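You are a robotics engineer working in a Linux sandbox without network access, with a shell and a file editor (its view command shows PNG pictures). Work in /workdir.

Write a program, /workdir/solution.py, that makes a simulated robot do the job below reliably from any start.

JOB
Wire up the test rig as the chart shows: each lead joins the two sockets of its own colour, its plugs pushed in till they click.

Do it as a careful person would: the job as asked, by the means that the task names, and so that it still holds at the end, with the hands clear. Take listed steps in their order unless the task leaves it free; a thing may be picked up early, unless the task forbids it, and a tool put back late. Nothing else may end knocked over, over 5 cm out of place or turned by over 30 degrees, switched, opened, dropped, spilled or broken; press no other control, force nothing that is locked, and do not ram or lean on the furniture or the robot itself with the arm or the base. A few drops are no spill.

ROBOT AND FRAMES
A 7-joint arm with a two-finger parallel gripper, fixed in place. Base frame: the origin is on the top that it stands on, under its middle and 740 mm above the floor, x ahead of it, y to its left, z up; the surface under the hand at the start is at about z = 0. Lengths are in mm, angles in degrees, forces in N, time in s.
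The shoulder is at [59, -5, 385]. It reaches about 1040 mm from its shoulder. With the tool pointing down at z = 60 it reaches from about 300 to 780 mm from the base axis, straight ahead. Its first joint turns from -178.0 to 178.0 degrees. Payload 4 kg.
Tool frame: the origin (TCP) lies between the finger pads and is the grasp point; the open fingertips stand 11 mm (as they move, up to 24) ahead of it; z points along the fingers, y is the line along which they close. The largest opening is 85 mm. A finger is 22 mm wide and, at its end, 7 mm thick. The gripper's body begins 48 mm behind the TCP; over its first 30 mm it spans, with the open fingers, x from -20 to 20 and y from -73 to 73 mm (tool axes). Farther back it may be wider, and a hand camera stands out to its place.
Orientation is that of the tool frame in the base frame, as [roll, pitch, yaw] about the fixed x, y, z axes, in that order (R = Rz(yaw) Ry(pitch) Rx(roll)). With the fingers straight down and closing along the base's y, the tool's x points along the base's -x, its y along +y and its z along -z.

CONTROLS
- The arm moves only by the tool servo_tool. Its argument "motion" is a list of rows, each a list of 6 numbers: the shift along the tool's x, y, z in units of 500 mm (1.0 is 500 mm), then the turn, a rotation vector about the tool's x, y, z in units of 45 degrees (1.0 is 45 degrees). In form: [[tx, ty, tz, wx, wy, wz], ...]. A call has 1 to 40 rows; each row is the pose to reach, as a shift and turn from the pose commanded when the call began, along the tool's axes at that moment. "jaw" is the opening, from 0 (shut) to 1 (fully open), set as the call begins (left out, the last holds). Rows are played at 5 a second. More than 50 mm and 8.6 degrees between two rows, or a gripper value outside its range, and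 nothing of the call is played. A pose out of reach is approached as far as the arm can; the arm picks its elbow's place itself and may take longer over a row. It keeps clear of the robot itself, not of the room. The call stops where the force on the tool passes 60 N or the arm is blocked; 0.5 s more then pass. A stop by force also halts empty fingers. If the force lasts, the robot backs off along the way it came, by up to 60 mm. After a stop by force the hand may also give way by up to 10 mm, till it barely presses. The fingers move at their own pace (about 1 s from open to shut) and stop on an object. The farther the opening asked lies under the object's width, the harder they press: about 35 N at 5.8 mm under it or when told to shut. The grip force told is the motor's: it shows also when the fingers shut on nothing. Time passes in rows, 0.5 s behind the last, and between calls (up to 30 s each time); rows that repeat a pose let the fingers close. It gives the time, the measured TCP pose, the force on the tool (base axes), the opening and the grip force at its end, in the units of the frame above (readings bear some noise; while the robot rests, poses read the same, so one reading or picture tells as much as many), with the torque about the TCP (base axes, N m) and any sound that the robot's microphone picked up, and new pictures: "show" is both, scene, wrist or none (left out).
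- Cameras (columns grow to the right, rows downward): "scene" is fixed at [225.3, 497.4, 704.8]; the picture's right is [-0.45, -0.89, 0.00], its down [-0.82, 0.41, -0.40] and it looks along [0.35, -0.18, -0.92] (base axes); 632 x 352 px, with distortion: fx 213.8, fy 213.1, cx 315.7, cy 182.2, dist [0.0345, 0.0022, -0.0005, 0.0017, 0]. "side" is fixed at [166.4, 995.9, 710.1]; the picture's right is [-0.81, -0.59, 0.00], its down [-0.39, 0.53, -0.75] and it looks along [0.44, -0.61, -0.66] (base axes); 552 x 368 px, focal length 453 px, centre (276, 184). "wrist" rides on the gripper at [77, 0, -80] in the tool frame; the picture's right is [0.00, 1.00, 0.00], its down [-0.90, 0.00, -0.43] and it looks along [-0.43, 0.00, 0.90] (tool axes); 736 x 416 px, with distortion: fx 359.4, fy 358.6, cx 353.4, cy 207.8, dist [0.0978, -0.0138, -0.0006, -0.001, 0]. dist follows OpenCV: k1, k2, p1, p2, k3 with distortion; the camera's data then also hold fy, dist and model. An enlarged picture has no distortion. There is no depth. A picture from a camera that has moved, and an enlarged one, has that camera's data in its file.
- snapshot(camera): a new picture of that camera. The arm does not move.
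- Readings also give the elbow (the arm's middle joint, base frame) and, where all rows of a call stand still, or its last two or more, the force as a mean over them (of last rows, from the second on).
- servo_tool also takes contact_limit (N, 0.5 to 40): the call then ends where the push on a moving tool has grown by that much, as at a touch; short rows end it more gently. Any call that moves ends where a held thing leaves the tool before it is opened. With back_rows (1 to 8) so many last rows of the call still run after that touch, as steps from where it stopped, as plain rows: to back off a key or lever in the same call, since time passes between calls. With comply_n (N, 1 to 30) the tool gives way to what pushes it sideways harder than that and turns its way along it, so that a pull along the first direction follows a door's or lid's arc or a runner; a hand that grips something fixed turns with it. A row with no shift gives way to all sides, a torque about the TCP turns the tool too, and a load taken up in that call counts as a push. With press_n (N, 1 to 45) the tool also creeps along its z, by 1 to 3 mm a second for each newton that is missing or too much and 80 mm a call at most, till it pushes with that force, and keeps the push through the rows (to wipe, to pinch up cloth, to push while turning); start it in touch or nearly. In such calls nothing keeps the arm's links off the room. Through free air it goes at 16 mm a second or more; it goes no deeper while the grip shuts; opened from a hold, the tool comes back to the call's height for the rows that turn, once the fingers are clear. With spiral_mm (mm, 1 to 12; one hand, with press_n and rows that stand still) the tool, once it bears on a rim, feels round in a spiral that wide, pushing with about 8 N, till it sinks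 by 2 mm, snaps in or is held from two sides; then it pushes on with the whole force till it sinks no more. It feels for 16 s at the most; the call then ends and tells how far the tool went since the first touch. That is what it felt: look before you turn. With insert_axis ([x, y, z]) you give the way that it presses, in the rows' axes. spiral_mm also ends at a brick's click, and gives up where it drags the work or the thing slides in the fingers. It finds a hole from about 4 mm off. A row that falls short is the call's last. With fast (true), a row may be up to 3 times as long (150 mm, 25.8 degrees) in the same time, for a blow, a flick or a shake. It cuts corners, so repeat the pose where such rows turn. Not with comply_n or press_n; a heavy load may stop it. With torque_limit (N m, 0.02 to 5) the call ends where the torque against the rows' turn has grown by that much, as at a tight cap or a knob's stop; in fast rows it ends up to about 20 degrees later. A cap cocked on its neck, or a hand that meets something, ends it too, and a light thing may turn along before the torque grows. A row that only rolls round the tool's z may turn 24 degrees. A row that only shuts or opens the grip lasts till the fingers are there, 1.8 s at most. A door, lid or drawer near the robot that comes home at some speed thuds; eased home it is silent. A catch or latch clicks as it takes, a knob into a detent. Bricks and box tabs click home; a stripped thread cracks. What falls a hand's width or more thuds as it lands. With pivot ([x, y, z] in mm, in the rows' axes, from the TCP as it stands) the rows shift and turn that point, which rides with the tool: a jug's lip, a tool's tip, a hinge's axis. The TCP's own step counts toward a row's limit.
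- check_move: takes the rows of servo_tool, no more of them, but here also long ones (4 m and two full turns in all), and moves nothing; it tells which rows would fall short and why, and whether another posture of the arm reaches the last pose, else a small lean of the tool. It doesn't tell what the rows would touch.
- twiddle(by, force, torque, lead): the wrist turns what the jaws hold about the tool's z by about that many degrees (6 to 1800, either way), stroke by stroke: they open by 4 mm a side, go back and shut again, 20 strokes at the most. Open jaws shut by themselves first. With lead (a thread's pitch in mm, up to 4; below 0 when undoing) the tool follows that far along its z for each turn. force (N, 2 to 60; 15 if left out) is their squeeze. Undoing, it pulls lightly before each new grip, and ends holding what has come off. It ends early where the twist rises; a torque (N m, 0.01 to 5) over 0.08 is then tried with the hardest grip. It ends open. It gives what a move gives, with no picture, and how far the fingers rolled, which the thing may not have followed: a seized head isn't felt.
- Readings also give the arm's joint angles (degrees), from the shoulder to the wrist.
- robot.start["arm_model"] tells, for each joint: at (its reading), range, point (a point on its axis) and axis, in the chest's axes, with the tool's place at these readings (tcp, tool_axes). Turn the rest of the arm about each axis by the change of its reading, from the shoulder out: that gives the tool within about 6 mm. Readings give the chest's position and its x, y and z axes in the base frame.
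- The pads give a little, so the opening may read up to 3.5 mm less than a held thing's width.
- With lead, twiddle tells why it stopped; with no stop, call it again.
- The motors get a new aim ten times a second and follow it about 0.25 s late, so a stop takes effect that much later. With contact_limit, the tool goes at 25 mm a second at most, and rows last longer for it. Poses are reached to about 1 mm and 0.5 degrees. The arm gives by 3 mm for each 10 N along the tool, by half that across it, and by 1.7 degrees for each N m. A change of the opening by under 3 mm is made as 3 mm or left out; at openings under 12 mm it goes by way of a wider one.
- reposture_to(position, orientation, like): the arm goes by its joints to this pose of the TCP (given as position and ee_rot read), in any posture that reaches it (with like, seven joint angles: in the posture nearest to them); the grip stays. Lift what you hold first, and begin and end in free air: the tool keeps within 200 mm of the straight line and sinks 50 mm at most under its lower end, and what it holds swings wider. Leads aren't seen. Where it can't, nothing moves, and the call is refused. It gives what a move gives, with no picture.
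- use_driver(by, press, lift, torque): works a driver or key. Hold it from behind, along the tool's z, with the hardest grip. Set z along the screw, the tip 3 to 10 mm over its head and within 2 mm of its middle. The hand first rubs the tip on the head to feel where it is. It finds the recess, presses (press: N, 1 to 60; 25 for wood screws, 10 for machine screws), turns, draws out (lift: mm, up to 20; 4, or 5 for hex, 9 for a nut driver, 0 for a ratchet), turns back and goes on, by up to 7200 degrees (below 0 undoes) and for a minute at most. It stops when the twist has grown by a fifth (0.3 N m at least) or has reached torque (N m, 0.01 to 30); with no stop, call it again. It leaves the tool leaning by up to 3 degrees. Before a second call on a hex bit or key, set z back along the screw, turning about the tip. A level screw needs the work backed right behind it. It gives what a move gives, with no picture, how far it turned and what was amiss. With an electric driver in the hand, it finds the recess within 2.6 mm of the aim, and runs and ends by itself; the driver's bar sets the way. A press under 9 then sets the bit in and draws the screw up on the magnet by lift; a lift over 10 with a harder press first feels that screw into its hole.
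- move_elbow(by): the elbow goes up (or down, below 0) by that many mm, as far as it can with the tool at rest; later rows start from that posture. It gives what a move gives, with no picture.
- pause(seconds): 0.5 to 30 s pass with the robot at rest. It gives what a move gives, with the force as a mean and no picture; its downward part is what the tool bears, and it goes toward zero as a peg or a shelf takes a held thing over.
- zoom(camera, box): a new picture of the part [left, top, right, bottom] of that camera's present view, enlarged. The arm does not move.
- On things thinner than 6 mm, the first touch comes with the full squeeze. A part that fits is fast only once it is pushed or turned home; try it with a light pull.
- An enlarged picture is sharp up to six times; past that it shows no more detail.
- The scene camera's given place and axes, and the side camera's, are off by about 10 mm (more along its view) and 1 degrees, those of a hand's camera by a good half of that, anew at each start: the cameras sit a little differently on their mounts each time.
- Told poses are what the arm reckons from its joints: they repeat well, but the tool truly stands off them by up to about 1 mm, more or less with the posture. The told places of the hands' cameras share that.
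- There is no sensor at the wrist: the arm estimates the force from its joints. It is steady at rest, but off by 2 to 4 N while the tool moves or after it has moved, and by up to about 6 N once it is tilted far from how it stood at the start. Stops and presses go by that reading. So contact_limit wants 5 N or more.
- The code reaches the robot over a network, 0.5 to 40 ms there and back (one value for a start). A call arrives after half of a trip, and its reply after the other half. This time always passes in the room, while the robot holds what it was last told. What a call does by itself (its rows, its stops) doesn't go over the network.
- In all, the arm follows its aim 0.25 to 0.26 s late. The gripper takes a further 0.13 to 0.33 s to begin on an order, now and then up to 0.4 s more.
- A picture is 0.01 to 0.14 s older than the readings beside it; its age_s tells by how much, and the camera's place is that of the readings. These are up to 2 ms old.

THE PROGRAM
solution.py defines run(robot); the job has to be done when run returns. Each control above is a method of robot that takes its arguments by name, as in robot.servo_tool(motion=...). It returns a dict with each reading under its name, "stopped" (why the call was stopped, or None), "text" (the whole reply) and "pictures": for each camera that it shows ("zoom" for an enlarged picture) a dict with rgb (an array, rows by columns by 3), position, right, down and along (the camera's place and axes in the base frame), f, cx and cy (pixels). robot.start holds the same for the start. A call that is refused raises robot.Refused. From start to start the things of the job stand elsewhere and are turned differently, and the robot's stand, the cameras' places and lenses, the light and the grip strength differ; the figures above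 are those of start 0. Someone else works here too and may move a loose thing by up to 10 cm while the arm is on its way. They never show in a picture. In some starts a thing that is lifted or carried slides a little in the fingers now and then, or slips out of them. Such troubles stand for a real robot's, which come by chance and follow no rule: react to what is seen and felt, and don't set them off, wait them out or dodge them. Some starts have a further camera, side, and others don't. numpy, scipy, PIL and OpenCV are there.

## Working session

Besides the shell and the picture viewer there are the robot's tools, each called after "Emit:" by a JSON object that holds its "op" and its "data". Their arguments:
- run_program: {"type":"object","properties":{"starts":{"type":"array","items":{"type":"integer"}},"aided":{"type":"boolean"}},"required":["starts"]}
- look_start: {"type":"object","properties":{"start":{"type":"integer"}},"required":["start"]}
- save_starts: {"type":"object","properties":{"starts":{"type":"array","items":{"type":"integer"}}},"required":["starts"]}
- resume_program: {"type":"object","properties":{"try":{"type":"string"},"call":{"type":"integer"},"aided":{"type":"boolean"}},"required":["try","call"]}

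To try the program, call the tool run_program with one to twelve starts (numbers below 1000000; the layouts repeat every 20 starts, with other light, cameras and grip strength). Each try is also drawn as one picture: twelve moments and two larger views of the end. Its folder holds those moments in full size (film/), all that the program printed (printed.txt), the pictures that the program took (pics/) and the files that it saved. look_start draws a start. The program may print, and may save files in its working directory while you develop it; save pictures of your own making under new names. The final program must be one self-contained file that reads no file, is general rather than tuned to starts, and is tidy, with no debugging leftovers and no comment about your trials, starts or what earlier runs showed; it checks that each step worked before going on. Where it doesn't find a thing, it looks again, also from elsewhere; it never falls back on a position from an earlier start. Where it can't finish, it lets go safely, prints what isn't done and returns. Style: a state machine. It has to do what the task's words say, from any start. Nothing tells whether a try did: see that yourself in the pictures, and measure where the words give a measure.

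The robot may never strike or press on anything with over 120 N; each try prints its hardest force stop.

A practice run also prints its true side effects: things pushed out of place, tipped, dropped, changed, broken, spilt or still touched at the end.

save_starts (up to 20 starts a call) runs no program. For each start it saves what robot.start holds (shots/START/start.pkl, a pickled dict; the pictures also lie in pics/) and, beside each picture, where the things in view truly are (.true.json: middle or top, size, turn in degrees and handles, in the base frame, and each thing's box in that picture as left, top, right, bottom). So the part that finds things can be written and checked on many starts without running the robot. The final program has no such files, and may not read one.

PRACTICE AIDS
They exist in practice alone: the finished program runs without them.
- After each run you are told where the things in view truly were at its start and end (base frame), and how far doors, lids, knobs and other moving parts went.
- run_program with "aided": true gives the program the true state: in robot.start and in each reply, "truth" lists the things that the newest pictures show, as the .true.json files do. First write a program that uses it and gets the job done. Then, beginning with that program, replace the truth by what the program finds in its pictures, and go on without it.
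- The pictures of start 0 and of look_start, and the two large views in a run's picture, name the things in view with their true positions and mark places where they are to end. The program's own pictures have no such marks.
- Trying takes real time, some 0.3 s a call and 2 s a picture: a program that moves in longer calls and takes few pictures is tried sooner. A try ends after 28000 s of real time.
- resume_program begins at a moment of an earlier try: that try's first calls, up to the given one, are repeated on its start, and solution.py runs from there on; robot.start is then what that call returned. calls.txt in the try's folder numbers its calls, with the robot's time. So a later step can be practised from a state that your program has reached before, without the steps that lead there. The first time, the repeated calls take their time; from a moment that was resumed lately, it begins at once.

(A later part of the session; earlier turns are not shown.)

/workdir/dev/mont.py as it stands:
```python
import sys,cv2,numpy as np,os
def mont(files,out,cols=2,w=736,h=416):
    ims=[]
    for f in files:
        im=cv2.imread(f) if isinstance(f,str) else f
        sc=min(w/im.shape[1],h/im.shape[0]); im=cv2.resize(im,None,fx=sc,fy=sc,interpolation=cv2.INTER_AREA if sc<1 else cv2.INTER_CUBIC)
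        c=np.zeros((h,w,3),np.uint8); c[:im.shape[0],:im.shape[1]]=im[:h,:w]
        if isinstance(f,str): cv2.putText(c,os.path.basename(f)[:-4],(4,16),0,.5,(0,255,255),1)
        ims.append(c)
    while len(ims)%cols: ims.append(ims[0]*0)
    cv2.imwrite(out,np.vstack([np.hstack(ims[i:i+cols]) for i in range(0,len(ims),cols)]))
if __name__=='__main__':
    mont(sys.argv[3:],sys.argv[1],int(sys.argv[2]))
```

View /workdir/dev/a.png

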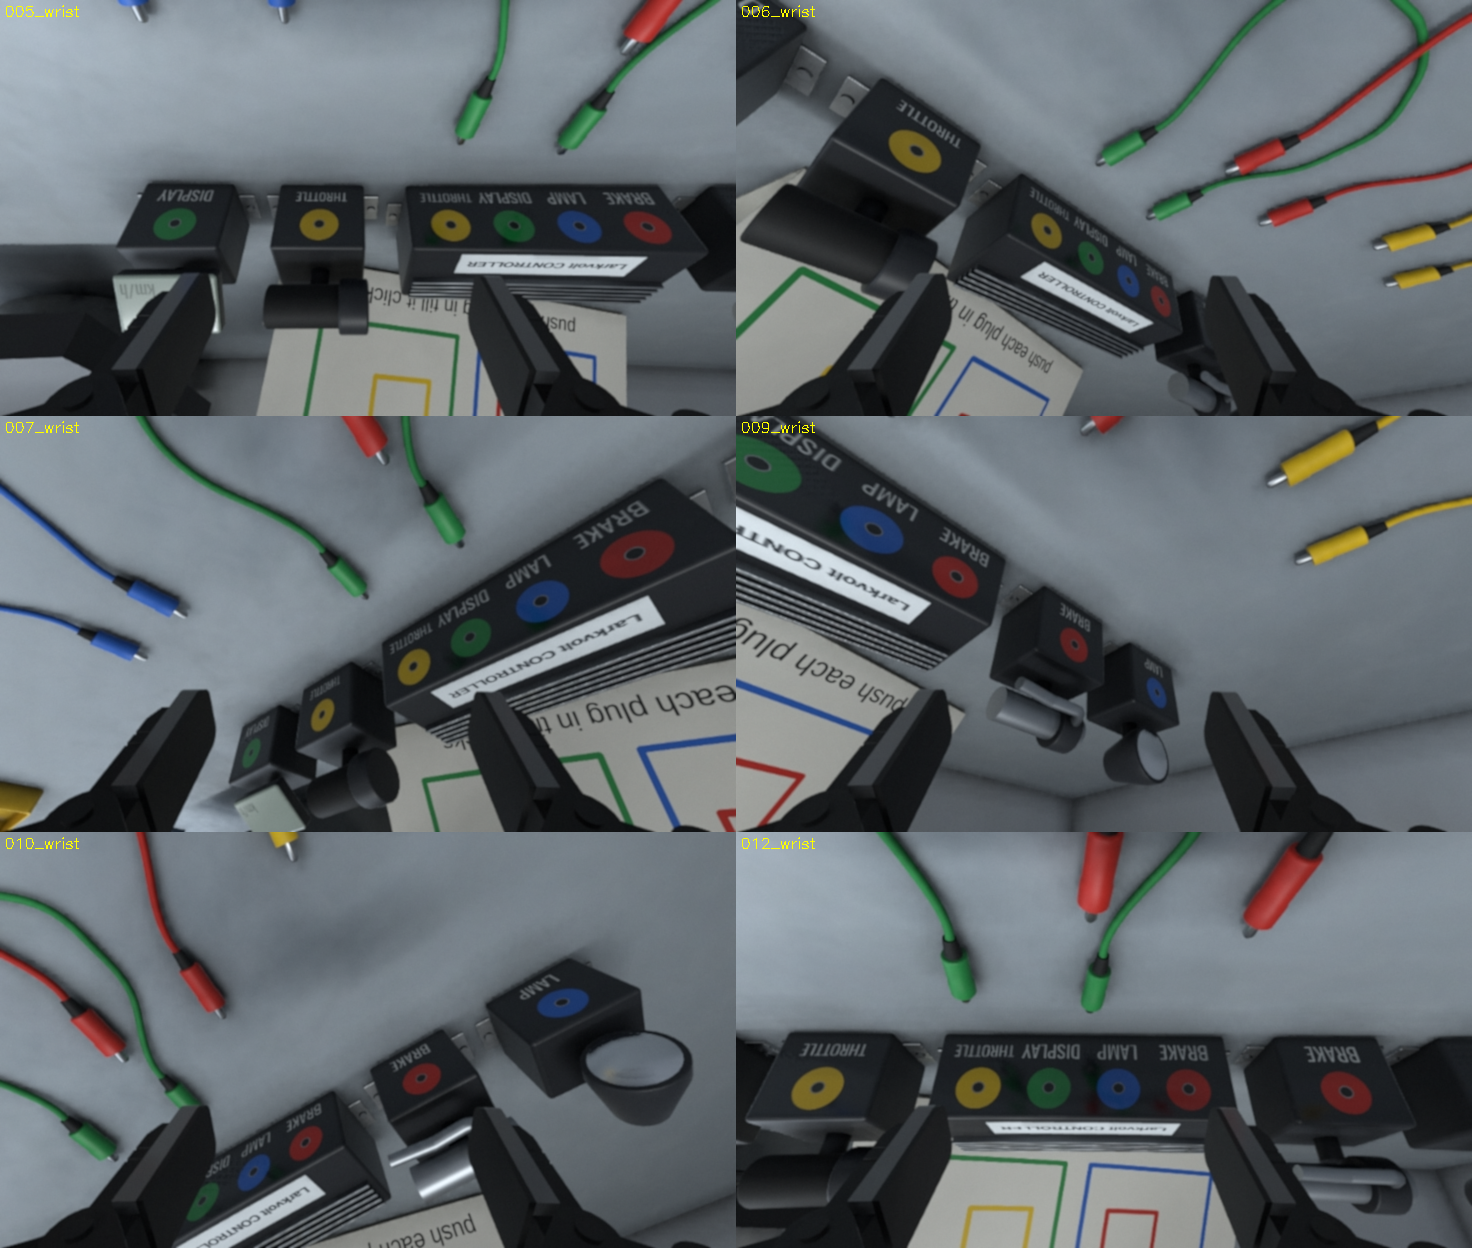

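Emit:
{"op": "run_program", "data": {"starts": [0], "aided": true}}

```text
start 0: the program ran to its end; ended at 82 s after 63 calls; force stops 0; side effects: none; picture: runs/005_start0/film.png
truly, at the start (base frame, mm): blue lead middle [262.0, 544.0, 1.0]; blue plug middle [299.0, 446.0, 6.0], turned -178.0 degrees; blue plug middle [231.0, 443.0, 6.0], turned -178.0 degrees; red lead middle [523.0, 522.0, 3.0]; red plug middle [544.0, 420.0, 6.0], turned 172.0 degrees; red plug middle [476.0, 428.0, 6.0], turned 172.0 degrees; yellow lead middle [684.0, 564.0, -2.0]; yellow plug middle [702.0, 461.0, 6.0], turned 171.0 degrees; yellow plug middle [634.0, 471.0, 6.0], turned 171.0 degrees; green lead middle [455.0, 463.0, 3.0]; green plug middle [476.0, 360.0, 6.0], turned 172.0 degrees; green plug middle [408.0, 369.0, 6.0], turned 172.0 degrees; wiring chart middle [442.0, 40.0, 133.0], turned 162.0 degrees
truly, at the end (base frame, mm): blue lead middle [421.0, 453.0, 6.0]; blue plug middle [508.0, 327.0, 6.0], turned -147.0 degrees; blue plug middle [265.0, 438.0, 6.0], turned 99.0 degrees; red lead middle [531.0, 452.0, 12.0]; red plug middle [536.0, 313.0, 40.0], turned 180.0 degrees; red plug middle [448.0, 416.0, 6.0], turned 152.0 degrees; yellow lead middle [471.0, 450.0, 19.0]; yellow plug middle [633.0, 453.0, 7.0], turned -102.0 degrees; yellow plug middle [404.0, 314.0, 41.0], turned -179.0 degrees; green lead middle [444.0, 443.0, 3.0]; green plug middle [444.0, 326.0, 6.0], turned 166.0 degrees; green plug middle [406.0, 369.0, 6.0], turned 178.0 degrees; wiring chart middle [442.0, 40.0, 133.0], turned 162.0 degrees
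2  0.1] None [39.8, 79.8, -14.3, 22.9, 21.2, 73.8, 33.9] [-0.2, 1.4, -0.5] 26.0 0.1 61.5 None
move [631.5 476.4  24.3] err [0.9 0.5 2.3] [-0.1  0.   0.1] None [40.0, 84.7, -13.6, 23.3, 21.3, 68.3, 33.2] [-0.1, -0.9, 4.1] 26.0 0.0 63.5 None
move [631.5 476.4  24.3] err [0.1 0.8 2.1] [0.  0.  0.2] None [40.0, 84.4, -13.6, 24.1, 21.3, 67.7, 33.0] [-0.4, 0.0, 3.2] 12.4 35.0 64.8 None
move [631.5 476.4  69.3] err [ 0.6 -0.1  0.3] [-0.1  0.   0.1] None [39.8, 80.4, -13.7, 25.4, 21.0, 70.5, 33.2] [0.4, 0.9, -0.8] 12.4 34.8 65.7 None
move [404.  369.   60.5] err [1.4 0.8 0. ] [ 0.1 -0.2 -0. ] None [36.5, 55.1, -16.9, 94.0, 25.1, 34.5, 22.6] [0.7, 1.1, -1.1] 12.4 34.7 68.5 None
move [404.  332.   60.5] err [0.5 0.1 0.2] [-0.   0.1  0.1] None [33.1, 53.3, -16.6, 99.5, 26.1, 31.2, 24.0] [0.4, 0.6, -0.1] 12.4 34.8 69.4 None
TEST 3
move [404.  332.   60.5] err [  0.1 -15.1   1. ] [ 5.3 -0.5  0.3] stopped in row 3: it sank and bears again, or is held from two sides; the commanded pose is now the measured one [28.2, 51.6, -17.8, 106.2, 27.3, 22.1, 26.0] [-0.5, 3.2, -1.6] 12.4 35.1 73.4 None
   depth [-0.1 12.1 -1. ] [179.5, -5.3, 90.3] snap [-0.88, 10.09, -1.94] [-0.5, 3.2, -1.6] stopped in row 3: it sank and bears again, or is held from two sides; the commanded pose is now the measured one
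move [404.1 316.9  61.5] err [-0.1  0.   0. ] [ 0.2 -0.1  0.1] None [28.2, 51.5, -17.7, 106.3, 27.4, 21.8, 26.0] [0.2, 4.1, -1.9] 12.4 34.6 75.3 None
   pull 0 [ 0.  12.1 -1. ] [-0.45, 3.0, -1.61] None
move [404.1 319.9  61.5] err [-0.1 -2.8 -0.1] [-0.3 -0.1 -0. ] None [28.5, 51.6, -17.5, 106.0, 27.4, 22.3, 25.8] [1.6, -1.0, -0.8] 12.4 34.8 76.4 None
   pull 3 [ 0.  11.9 -0.9] [1.46, -0.81, -0.84] None
move [404.1 322.9  61.5] err [ 0.  -5.7 -0.3] [-0.6 -0.  -0.1] None [28.8, 51.6, -17.4, 105.8, 27.3, 22.8, 25.7] [1.8, -4.5, 0.1] 12.4 34.5 77.5 None
   pull 6 [-0.1 11.8 -0.7] [1.79, -4.52, 0.12] None
move [404.1 316.9  61.5] err [-0.1  0.   0. ] [ 0.2 -0.1  0.1] None [28.1, 51.5, -17.7, 106.4, 27.5, 21.7, 26.0] [1.6, 3.5, -3.8] 12.4 34.8 78.2 None
move [404.1 316.9  61.5] err [-0.6 -1.   0.3] [-0.2  0.1  0.1] None [28.2, 51.6, -17.8, 106.1, 27.4, 22.4, 26.1] [0.1, 1.8, -1.5] 26.0 0.0 79.4 None
move [404.1 326.9 161.5] err [-0.9 -0.2  0.8] [-0.2  0.1  0.1] None [24.3, 41.1, -25.5, 103.0, 22.0, 36.9, 29.4] [0.0, 0.4, -1.4] 26.0 0.0 80.6 None
move [450. 440. 300.] err [-1.7  0.2  0.1] [ 0.  -0.1 -0. ] None [32.6, 42.5, -28.4, 69.0, 17.3, 68.3, 30.9] [-1.0, -0.8, -1.8] 85.3 0.1 82.2 None
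```

```bash
cd /workdir; grep -E "TEST|depth|push|pull" runs/005_start0/printed.txt | cut -c1-250
```

```text
TEST 0
   depth [ 0.2 11.9  0. ] [179.5, -1.8, 90.6] snap [2.9, 19.77, -6.92] [3.2, 24.0, -8.1] None
   pull 0 [ 0.2 11.9  0. ] [3.18, 24.0, -8.09] None
   pull 3 [ 0.1 11.8  0.1] [2.42, 21.08, -6.88] None
   pull 6 [ 0.  11.7  0.2] [2.27, 16.35, -5.35] None
TEST 1
   depth [-0.2 18.6 -1.2] [-179.7, -0.1, 90.1] None None [0.8, 0.7, 0.0] stopped in row 14: the force on the tool changed by as much as was asked; the commanded pose now lies on the row's line, as far along as the tool got
   pull 0 [-0.2 18.6 -1.2] [0.85, 0.59, 0.29] None
   pull 3 [-0.2 15.6 -1.2] [0.58, -0.24, 0.07] None
   pull 6 [-0.4 12.4 -1.2] [0.57, -0.33, -0.42] None
TEST 2
   push 8 [0.  3.8 0.9] [1.59, 7.39, -4.11] None
   push 11 [0.1 4.1 0.8] [2.76, 10.49, -5.26] None
   push 14 [0.1 5.9 0.7] [3.6, 13.27, -6.44] None
   push 17 [0.  6.8 0.4] [3.61, 15.93, -7.38] None
   push 20 [-0.1 10.8  1. ] [2.27, 13.81, -7.31] snap
   depth [-0.1 10.8  1. ] [179.8, -1.2, 90.3] snap [2.27, 13.81, -7.31] [2.3, 13.8, -7.3] None
   pull 0 [-0.3 10.5  1.5] [-0.86, 2.47, -1.16] None
   pull 3 [-0.3 10.5  1.2] [-1.91, -1.51, 0.42] None
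   pull 6 [-0.4 10.3  1.4] [-2.24, -5.42, 1.46] None
TEST 3
   depth [-0.1 12.1 -1. ] [179.5, -5.3, 90.3] snap [-0.88, 10.09, -1.94] [-0.5, 3.2, -1.6] stopped in row 3: it sank and bears again, or is held from two sides; the commanded pose is now the measured one
   pull 0 [ 0.  12.1 -1. ] [-0.45, 3.0, -1.61] None
   pull 3 [ 0.  11.9 -0.9] [1.46, -0.81, -0.84] None
   pull 6 [-0.1 11.8 -0.7] [1.79, -4.52, 0.12] None
```

```bash
cd /workdir; P=runs/005_start0/pics; python3 dev/mont.py dev/a.png 2 $(ls $P/*.png | grep -v 000_ | head -8); grep -E "^move|TEST" runs/005_start0/printed.txt | sed -n 9,32p | cut -c1-260
```

```text
TEST 0
move [492.  332.   60.5] err [ -0.2 -14.9   0. ] [ 1.8 -0.5  0.6] None [24.6, 57.2, -18.6, 88.8, 24.4, 36.5, 36.0] [3.2, 24.0, -8.1] 12.4 35.4 16.3 None
move [491.8 317.1  60.5] err [0. 0. 0.] [0. 0. 0.] None [24.6, 57.2, -18.6, 88.7, 24.4, 36.6, 36.0] [3.2, 24.0, -8.0] 12.4 34.8 17.5 None
move [491.8 320.1  60.5] err [ 0.1 -2.9 -0.1] [-0.2  0.1 -0.1] None [24.8, 57.2, -18.5, 88.5, 24.4, 37.0, 35.9] [2.4, 21.1, -6.9] 12.4 34.8 18.6 None
move [491.8 323.1  60.5] err [ 0.2 -5.8 -0.2] [-0.6  0.2 -0.3] None [25.1, 57.3, -18.3, 88.1, 24.4, 37.4, 35.6] [2.3, 16.2, -5.3] 12.4 34.7 19.7 None
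move [491.8 317.1  60.5] err [0.1 0.  0. ] [0. 0. 0.] None [24.7, 57.2, -18.5, 88.7, 24.4, 36.6, 35.9] [2.5, 24.1, -7.5] 12.4 34.8 20.4 None
move [491.8 317.1  60.5] err [ 0.1  0.1 -0.1] [-0.   0.1 -0.1] None [24.6, 57.2, -18.6, 88.7, 24.4, 36.7, 35.9] [-0.6, 3.0, -1.0] 26.0 0.1 22.2 None
move [491.8 327.1 160.5] err [  0.7 -12.9  -0.4] [-1.8  0.3 -0.5] None [23.5, 47.9, -21.6, 85.8, 21.0, 50.2, 37.8] [-0.6, 0.7, -0.5] 26.0 0.1 23.3 None
move [476. 365.  90.] err [  0.4 -14.7  -1.9] [-2.1  0.6 -0.8] None [31.6, 56.0, -16.3, 82.8, 20.5, 46.1, 25.4] [0.2, 0.4, 0.5] 26.0 0.0 24.4 None
move [476. 365.  26.] err [  0.8 -14.5   1.9] [-1.9  0.3 -0.7] None [32.7, 62.0, -14.3, 82.7, 22.0, 39.6, 24.2] [-0.5, 2.2, 5.1] 26.5 0.4 26.3 None
move [476. 365.  26.] err [  3.  -14.8   2.7] [-1.7 -0.  -0.7] None [32.6, 61.8, -14.2, 82.9, 22.2, 39.2, 24.2] [1.8, 1.1, 5.4] 12.8 35.1 27.9 None
move [476. 365.  71.] err [ -0.3 -15.4  -1.9] [-2.   0.5 -0.6] None [31.8, 57.7, -15.7, 83.2, 21.0, 43.8, 25.1] [0.1, 1.1, -0.8] 12.8 34.6 28.8 None
move [448.  369.   60.5] err [  0.4 -14.8  -1.3] [-1.9  0.5 -0.6] None [33.1, 57.5, -16.8, 87.3, 23.7, 40.6, 28.2] [-0.1, 1.7, -0.4] 12.8 35.0 29.7 None
move [448.  332.   60.5] err [ -0.3 -14.9   0.2] [-1.9  0.7 -0.6] None [29.7, 55.4, -16.6, 92.8, 24.6, 37.4, 29.7] [0.5, 0.0, 0.5] 12.8 34.7 30.6 None
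TEST 1
move [448.  284.   60.5] err [ 0.2 26.4  1.2] [0.1 0.3 0.1] stopped in row 14: the force on the tool changed by as much as was asked; the commanded pose now lies on the row's line, as far along as the tool got [27.6, 54.6, -17.3, 95.4, 25.1, 34.1, 31.0] [0.8, 
move [448.2 310.4  61.7] err [0. 0. 0.] [0. 0. 0.] None [27.7, 54.6, -17.3, 95.4, 25.1, 34.1, 31.0] [0.9, 0.6, 0.3] 12.8 34.8 35.1 None
move [448.2 313.4  61.7] err [0. 0. 0.] [0. 0. 0.] None [27.9, 54.7, -17.3, 95.1, 25.0, 34.3, 30.8] [0.6, -0.5, 0.1] 12.8 34.7 36.2 None
move [448.2 316.4  61.7] err [0.2 0.2 0. ] [0. 0. 0.] None [28.2, 54.9, -17.3, 94.6, 24.9, 34.6, 30.7] [0.6, -0.3, -0.4] 12.8 34.6 37.3 None
move [448.2 310.4  61.7] err [0.1 1.8 0. ] [0.2 0.  0. ] None [27.6, 54.6, -17.4, 95.4, 25.0, 33.9, 31.0] [-0.2, 3.1, -1.0] 12.8 35.3 38.0 None
move [448.2 310.4  61.7] err [0.2 0.1 0.4] [-0.1  0.1  0. ] None [27.6, 54.6, -17.3, 95.3, 25.0, 34.3, 31.0] [1.3, 2.8, -1.9] 25.2 0.2 39.2 None
move [448.2 320.4 161.7] err [-0.2 -0.5  0.3] [-0.1  0.1 -0.1] None [25.8, 44.9, -22.1, 92.4, 20.9, 47.1, 33.6] [-0.6, 1.7, -1.2] 25.6 0.0 40.3 None
move [544. 425.  90.] err [ 0.1  0.3 -0.6] [-0.  -0.  -0.1] None [33.9, 65.9, -18.1, 57.6, 19.3, 59.1, 30.3] [-0.3, 0.4, -0.8] 25.6 0.0 41.8 None
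move [544. 425.  26.] err [ 0.1 -0.1 -0.6] [-0. -0.  0.] None [34.3, 71.6, -16.9, 57.2, 20.1, 53.6, 29.9] [-0.4, 1.1, 0.3] 25.6 0.2 43.7 None
```

View /workdir/dev/a.png

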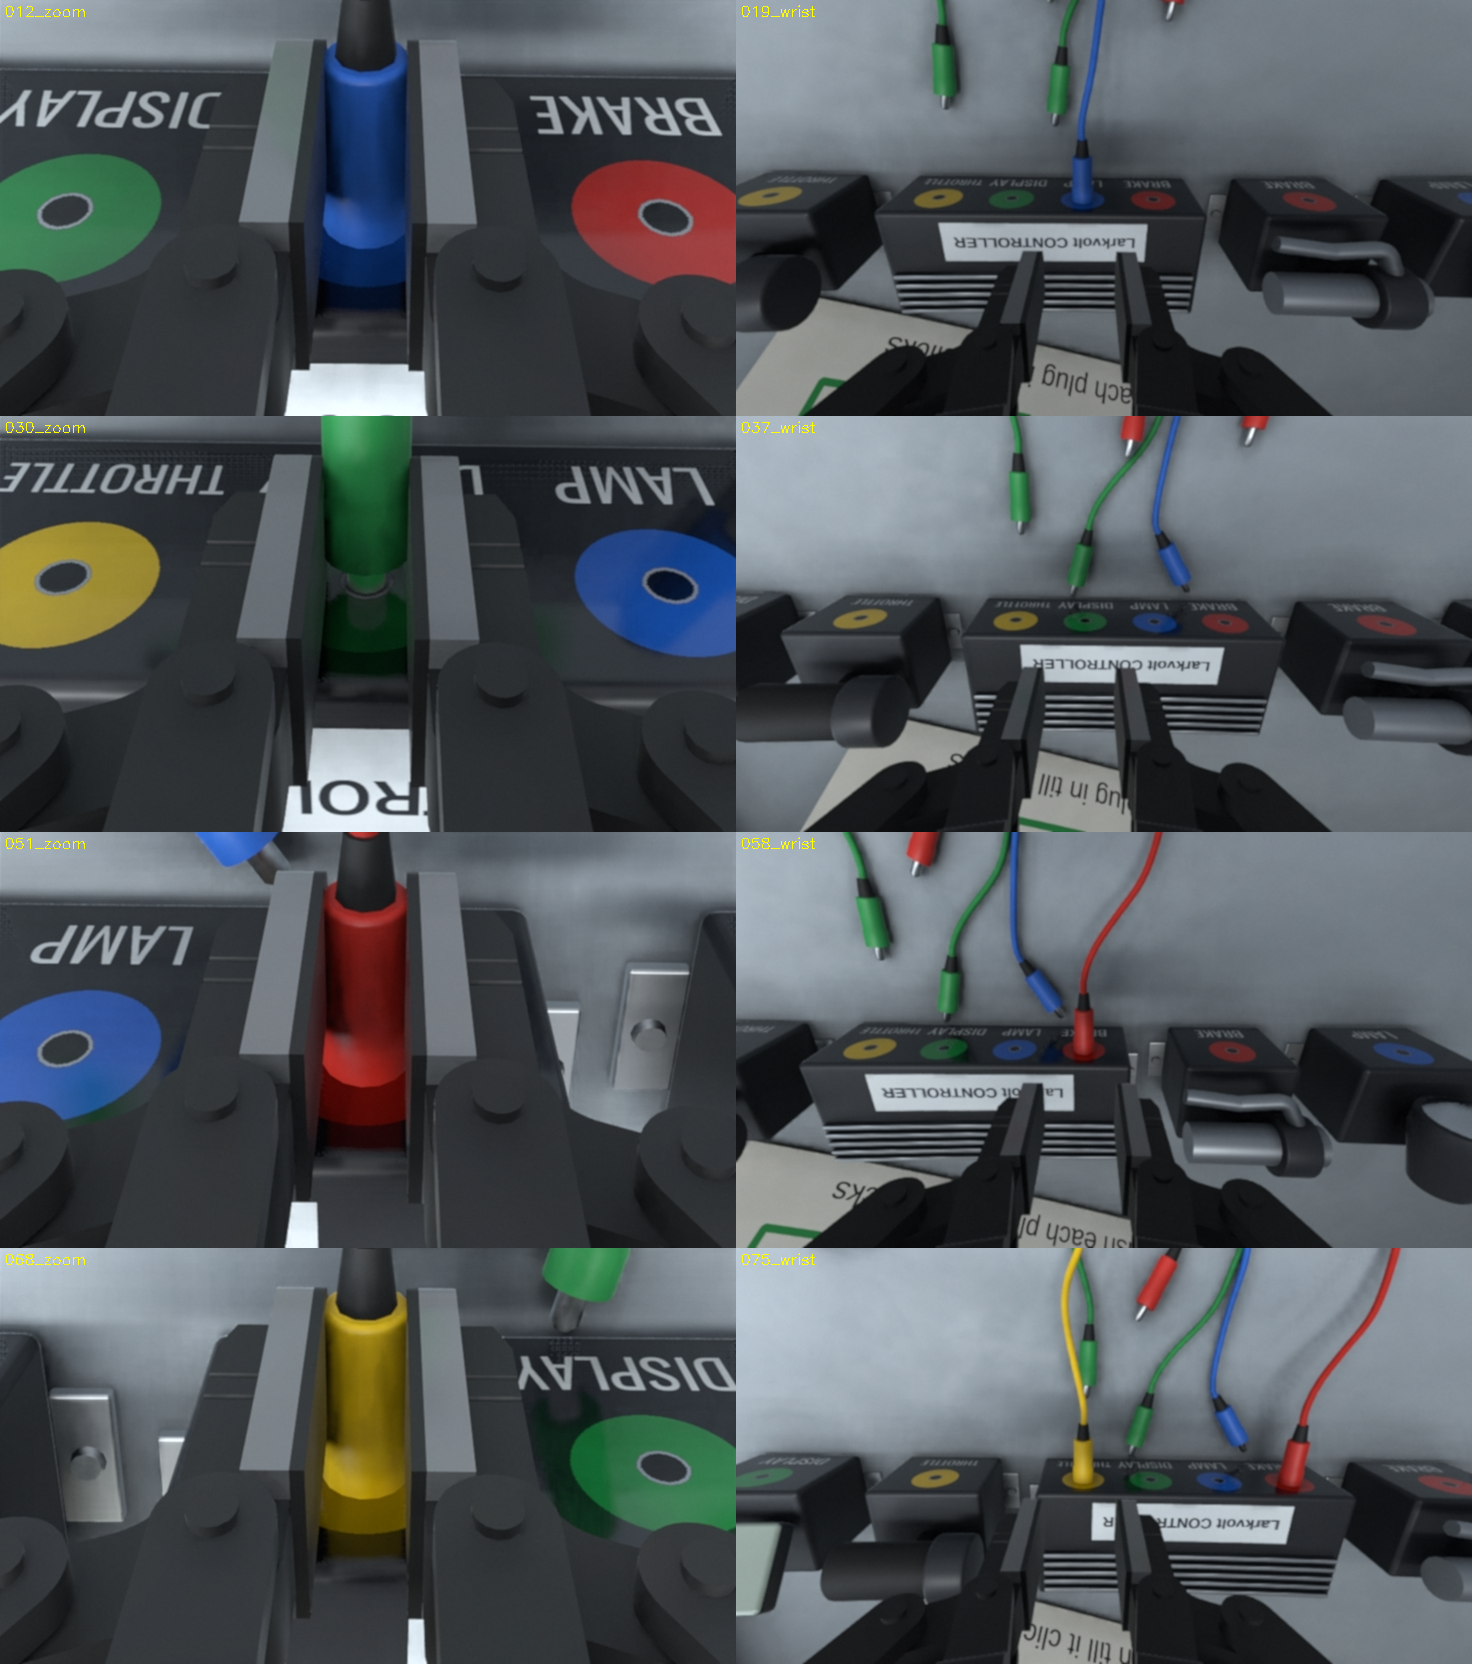

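```bash
cd /workdir
python3 -c "
import pickle,numpy as np,cv2
for s in range(20):
    d=pickle.load(open(f'shots/{s}/start.pkl','rb'))
    im=d['pictures']['wrist']['rgb'].astype(float); S=1-im.min(2)/(im.max(2)+1e-6); m=(S<.3)&(im.max(2)>60)
    g=np.median(im[m],0)
    hsv=cv2.cvtColor((im*g.mean()/g/255).astype(np.float32),cv2.COLOR_RGB2HSV); k=(hsv[...,1]>.5)&(hsv[...,2]>.2); h=hsv[...,0][k]
    o=[]
    for c in (0,48,135,220):
        dd=(h-c+180)%360-180; q=abs(dd)<25
        o.append((int(np.median(dd[q])+c),round(float(np.median(hsv[...,1][k][q])),2)) if q.sum()>30 else None)
    print(s,d['joint angles'],g,o)
"
cat > dev/t3.py <<'EOF'
import sys; sys.path.insert(0,'dev')
from base import *
r=pickle.load(open('runs/004_start0/z0.pkl','rb')); p=r['pictures']['zoom']
C=np.column_stack([p['right'],p['down'],p['along']]); o=p['position']+C@[3.2,.04,-5.89]; C=C@Rot.from_rotvec([-.79,.24,-.52],degrees=True).as_matrix()
def hit(u,v,z):
    d=C@[(u-p['cx'])/p['f'],(v-p['cy'])/p['f'],1]; return np.round(o+d*(z-o[2])/d[2],1)
im=p['rgb']; big=cv2.resize((255*(im[60:416,290:440]/255.)**.6).astype(np.uint8),None,fx=3,fy=3,interpolation=cv2.INTER_CUBIC)
cv2.imwrite('dev/a.png',big[:,:,::-1])
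print('boot end bottom',hit(364,89,3.5),'boot end top',hit(364,103,10),'boot base top',hit(364,184,11),'front top',hit(364,386,13.7))
for v in (100,170,200,270,320,350): 
    row=im[v].astype(float); print(v,np.flatnonzero((row[:,2]-row[:,0]>55)|(row.max(1)<45)&(v<190)&(abs(np.arange(736)-364)<40))[[0,-1]])
print(hit(319,200,6.5),hit(413,200,6.5),hit(316,340,6.5),hit(413,340,6.5),hit(316,297,6.5),hit(333,172,6.5),hit(397,172,6.5),hit(341,96,6.5),hit(389,96,6.5),hit(346,60,6),hit(379,60,6),hit(345,395,6.5),hit(385,395,6.5))
EOF
python3 dev/t3.py
```

```text
0 [-15.8, 38.3, -42.1, 90.0, 27.9, 62.5, 146.8] [112. 118. 119.] [(2, 0.77), (44, 0.74), (136, 0.61), (218, 0.76)]
1 [19.3, 29.9, -22.7, 81.8, 11.8, 70.5, 136.8] [111. 113. 111.] [(3, 0.75), (44, 0.71), (132, 0.64), (218, 0.71)]
2 [46.1, 32.2, -2.0, 85.8, 1.2, 62.0, 131.6] [105. 108. 113.] [(2, 0.69), (42, 0.63), (132, 0.56), (218, 0.67)]
3 [40.2, 31.3, -8.3, 90.0, 5.0, 59.1, 130.2] [100.  96.  97.] [(2, 0.71), (44, 0.71), (131, 0.6), (218, 0.71)]
4 [85.0, 21.6, -6.3, 94.9, 2.6, 63.5, 88.1] [121. 120. 127.] [(2, 0.66), (44, 0.77), (131, 0.61), (219, 0.61)]
5 [91.1, 29.6, -9.7, 94.9, 5.7, 56.0, 77.3] [116. 120. 117.] [(22, 0.62), (23, 0.64), (132, 0.6), (220, 0.61)]
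6 [51.6, 18.0, -5.7, 97.7, 1.9, 64.4, 122.2] [113. 111. 108.] [(3, 0.73), (44, 0.79), (131, 0.61), (219, 0.65)]
7 [34.3, 38.4, -8.5, 69.0, 5.5, 73.0, 137.4] [120. 123. 127.] [(3, 0.75), (43, 0.71), (132, 0.64), (217, 0.72)]
8 [15.0, 25.8, -25.9, 93.6, 12.2, 63.4, 135.8] [120. 120. 117.] [(3, 0.77), (44, 0.81), (133, 0.62), (218, 0.73)]
9 [-11.1, 18.1, -34.4, 94.8, 10.7, 70.5, 154.5] [117. 119. 127.] [(2, 0.7), (44, 0.72), (134, 0.6), (218, 0.7)]
10 [45.4, 50.5, 83.0, 89.4, -50.3, 85.0, -140.3] [84. 89. 95.] [(2, 0.76), (43, 0.7), None, (219, 0.69)]
11 [45.5, 49.5, 85.0, 86.8, -49.2, 88.3, -141.1] [86. 90. 93.] [(2, 0.74), (44, 0.74), (133, 0.62), (218, 0.68)]
12 [5.4, 31.8, -34.2, 83.0, 18.3, 70.8, 138.4] [125. 125. 119.] [(2, 0.71), (44, 0.77), (135, 0.65), (219, 0.69)]
13 [60.9, 21.1, -7.3, 94.8, 2.9, 64.3, 111.1] [116. 127. 136.] [(2, 0.69), (43, 0.64), (133, 0.59), (218, 0.63)]
14 [-4.5, 34.6, -41.3, 84.8, 23.6, 69.5, 139.9] [94. 97. 99.] [(2, 0.77), (43, 0.68), (134, 0.59), (218, 0.76)]
15 [71.1, 33.8, 0.7, 80.4, -0.4, 65.8, 109.6] [132. 131. 129.] [(2, 0.62), (43, 0.6), (131, 0.53), (219, 0.6)]
16 [84.0, 29.4, -6.2, 81.0, 3.2, 69.6, 89.4] [105. 111. 116.] [(2, 0.63), (44, 0.7), (132, 0.59), (219, 0.6)]
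17 [84.6, 25.0, -5.4, 92.7, 2.6, 62.5, 89.1] [110. 116. 123.] [(2, 0.69), (43, 0.7), (134, 0.6), (218, 0.69)]
18 [28.8, 30.6, 48.7, 82.3, -23.1, 77.4, -159.0] [100. 108. 113.] [(2, 0.69), (42, 0.62), (132, 0.56), (219, 0.6)]
19 [62.8, 22.1, -7.3, 95.8, 3.1, 62.3, 108.9] [111. 117. 123.] [(2, 0.64), (43, 0.67), (132, 0.58), (218, 0.64)]
boot end bottom [298.3 469.3   3.5] boot end top [298.4 470.3  10. ] boot base top [298.8 460.   11. ] front top [299.7 432.   13.7]
100 [341 396]
170 [319 407]
200 [318 407]
270 [319 407]
320 [316 412]
350 [317 411]
[293.1 455.1   6.5] [305.  455.6   6.5] [293.1 433.8   6.5] [306.  434.4   6.5] [293.  440.6   6.5] [294.8 459.1   6.5] [302.8 459.5   6.5] [295.6 469.5   6.5] [301.4 469.8   6.5] [296.1 474.    6. ] [300.  474.2   6. ] [297.1 425.    6.5] [302.6 425.2   6.5]
```

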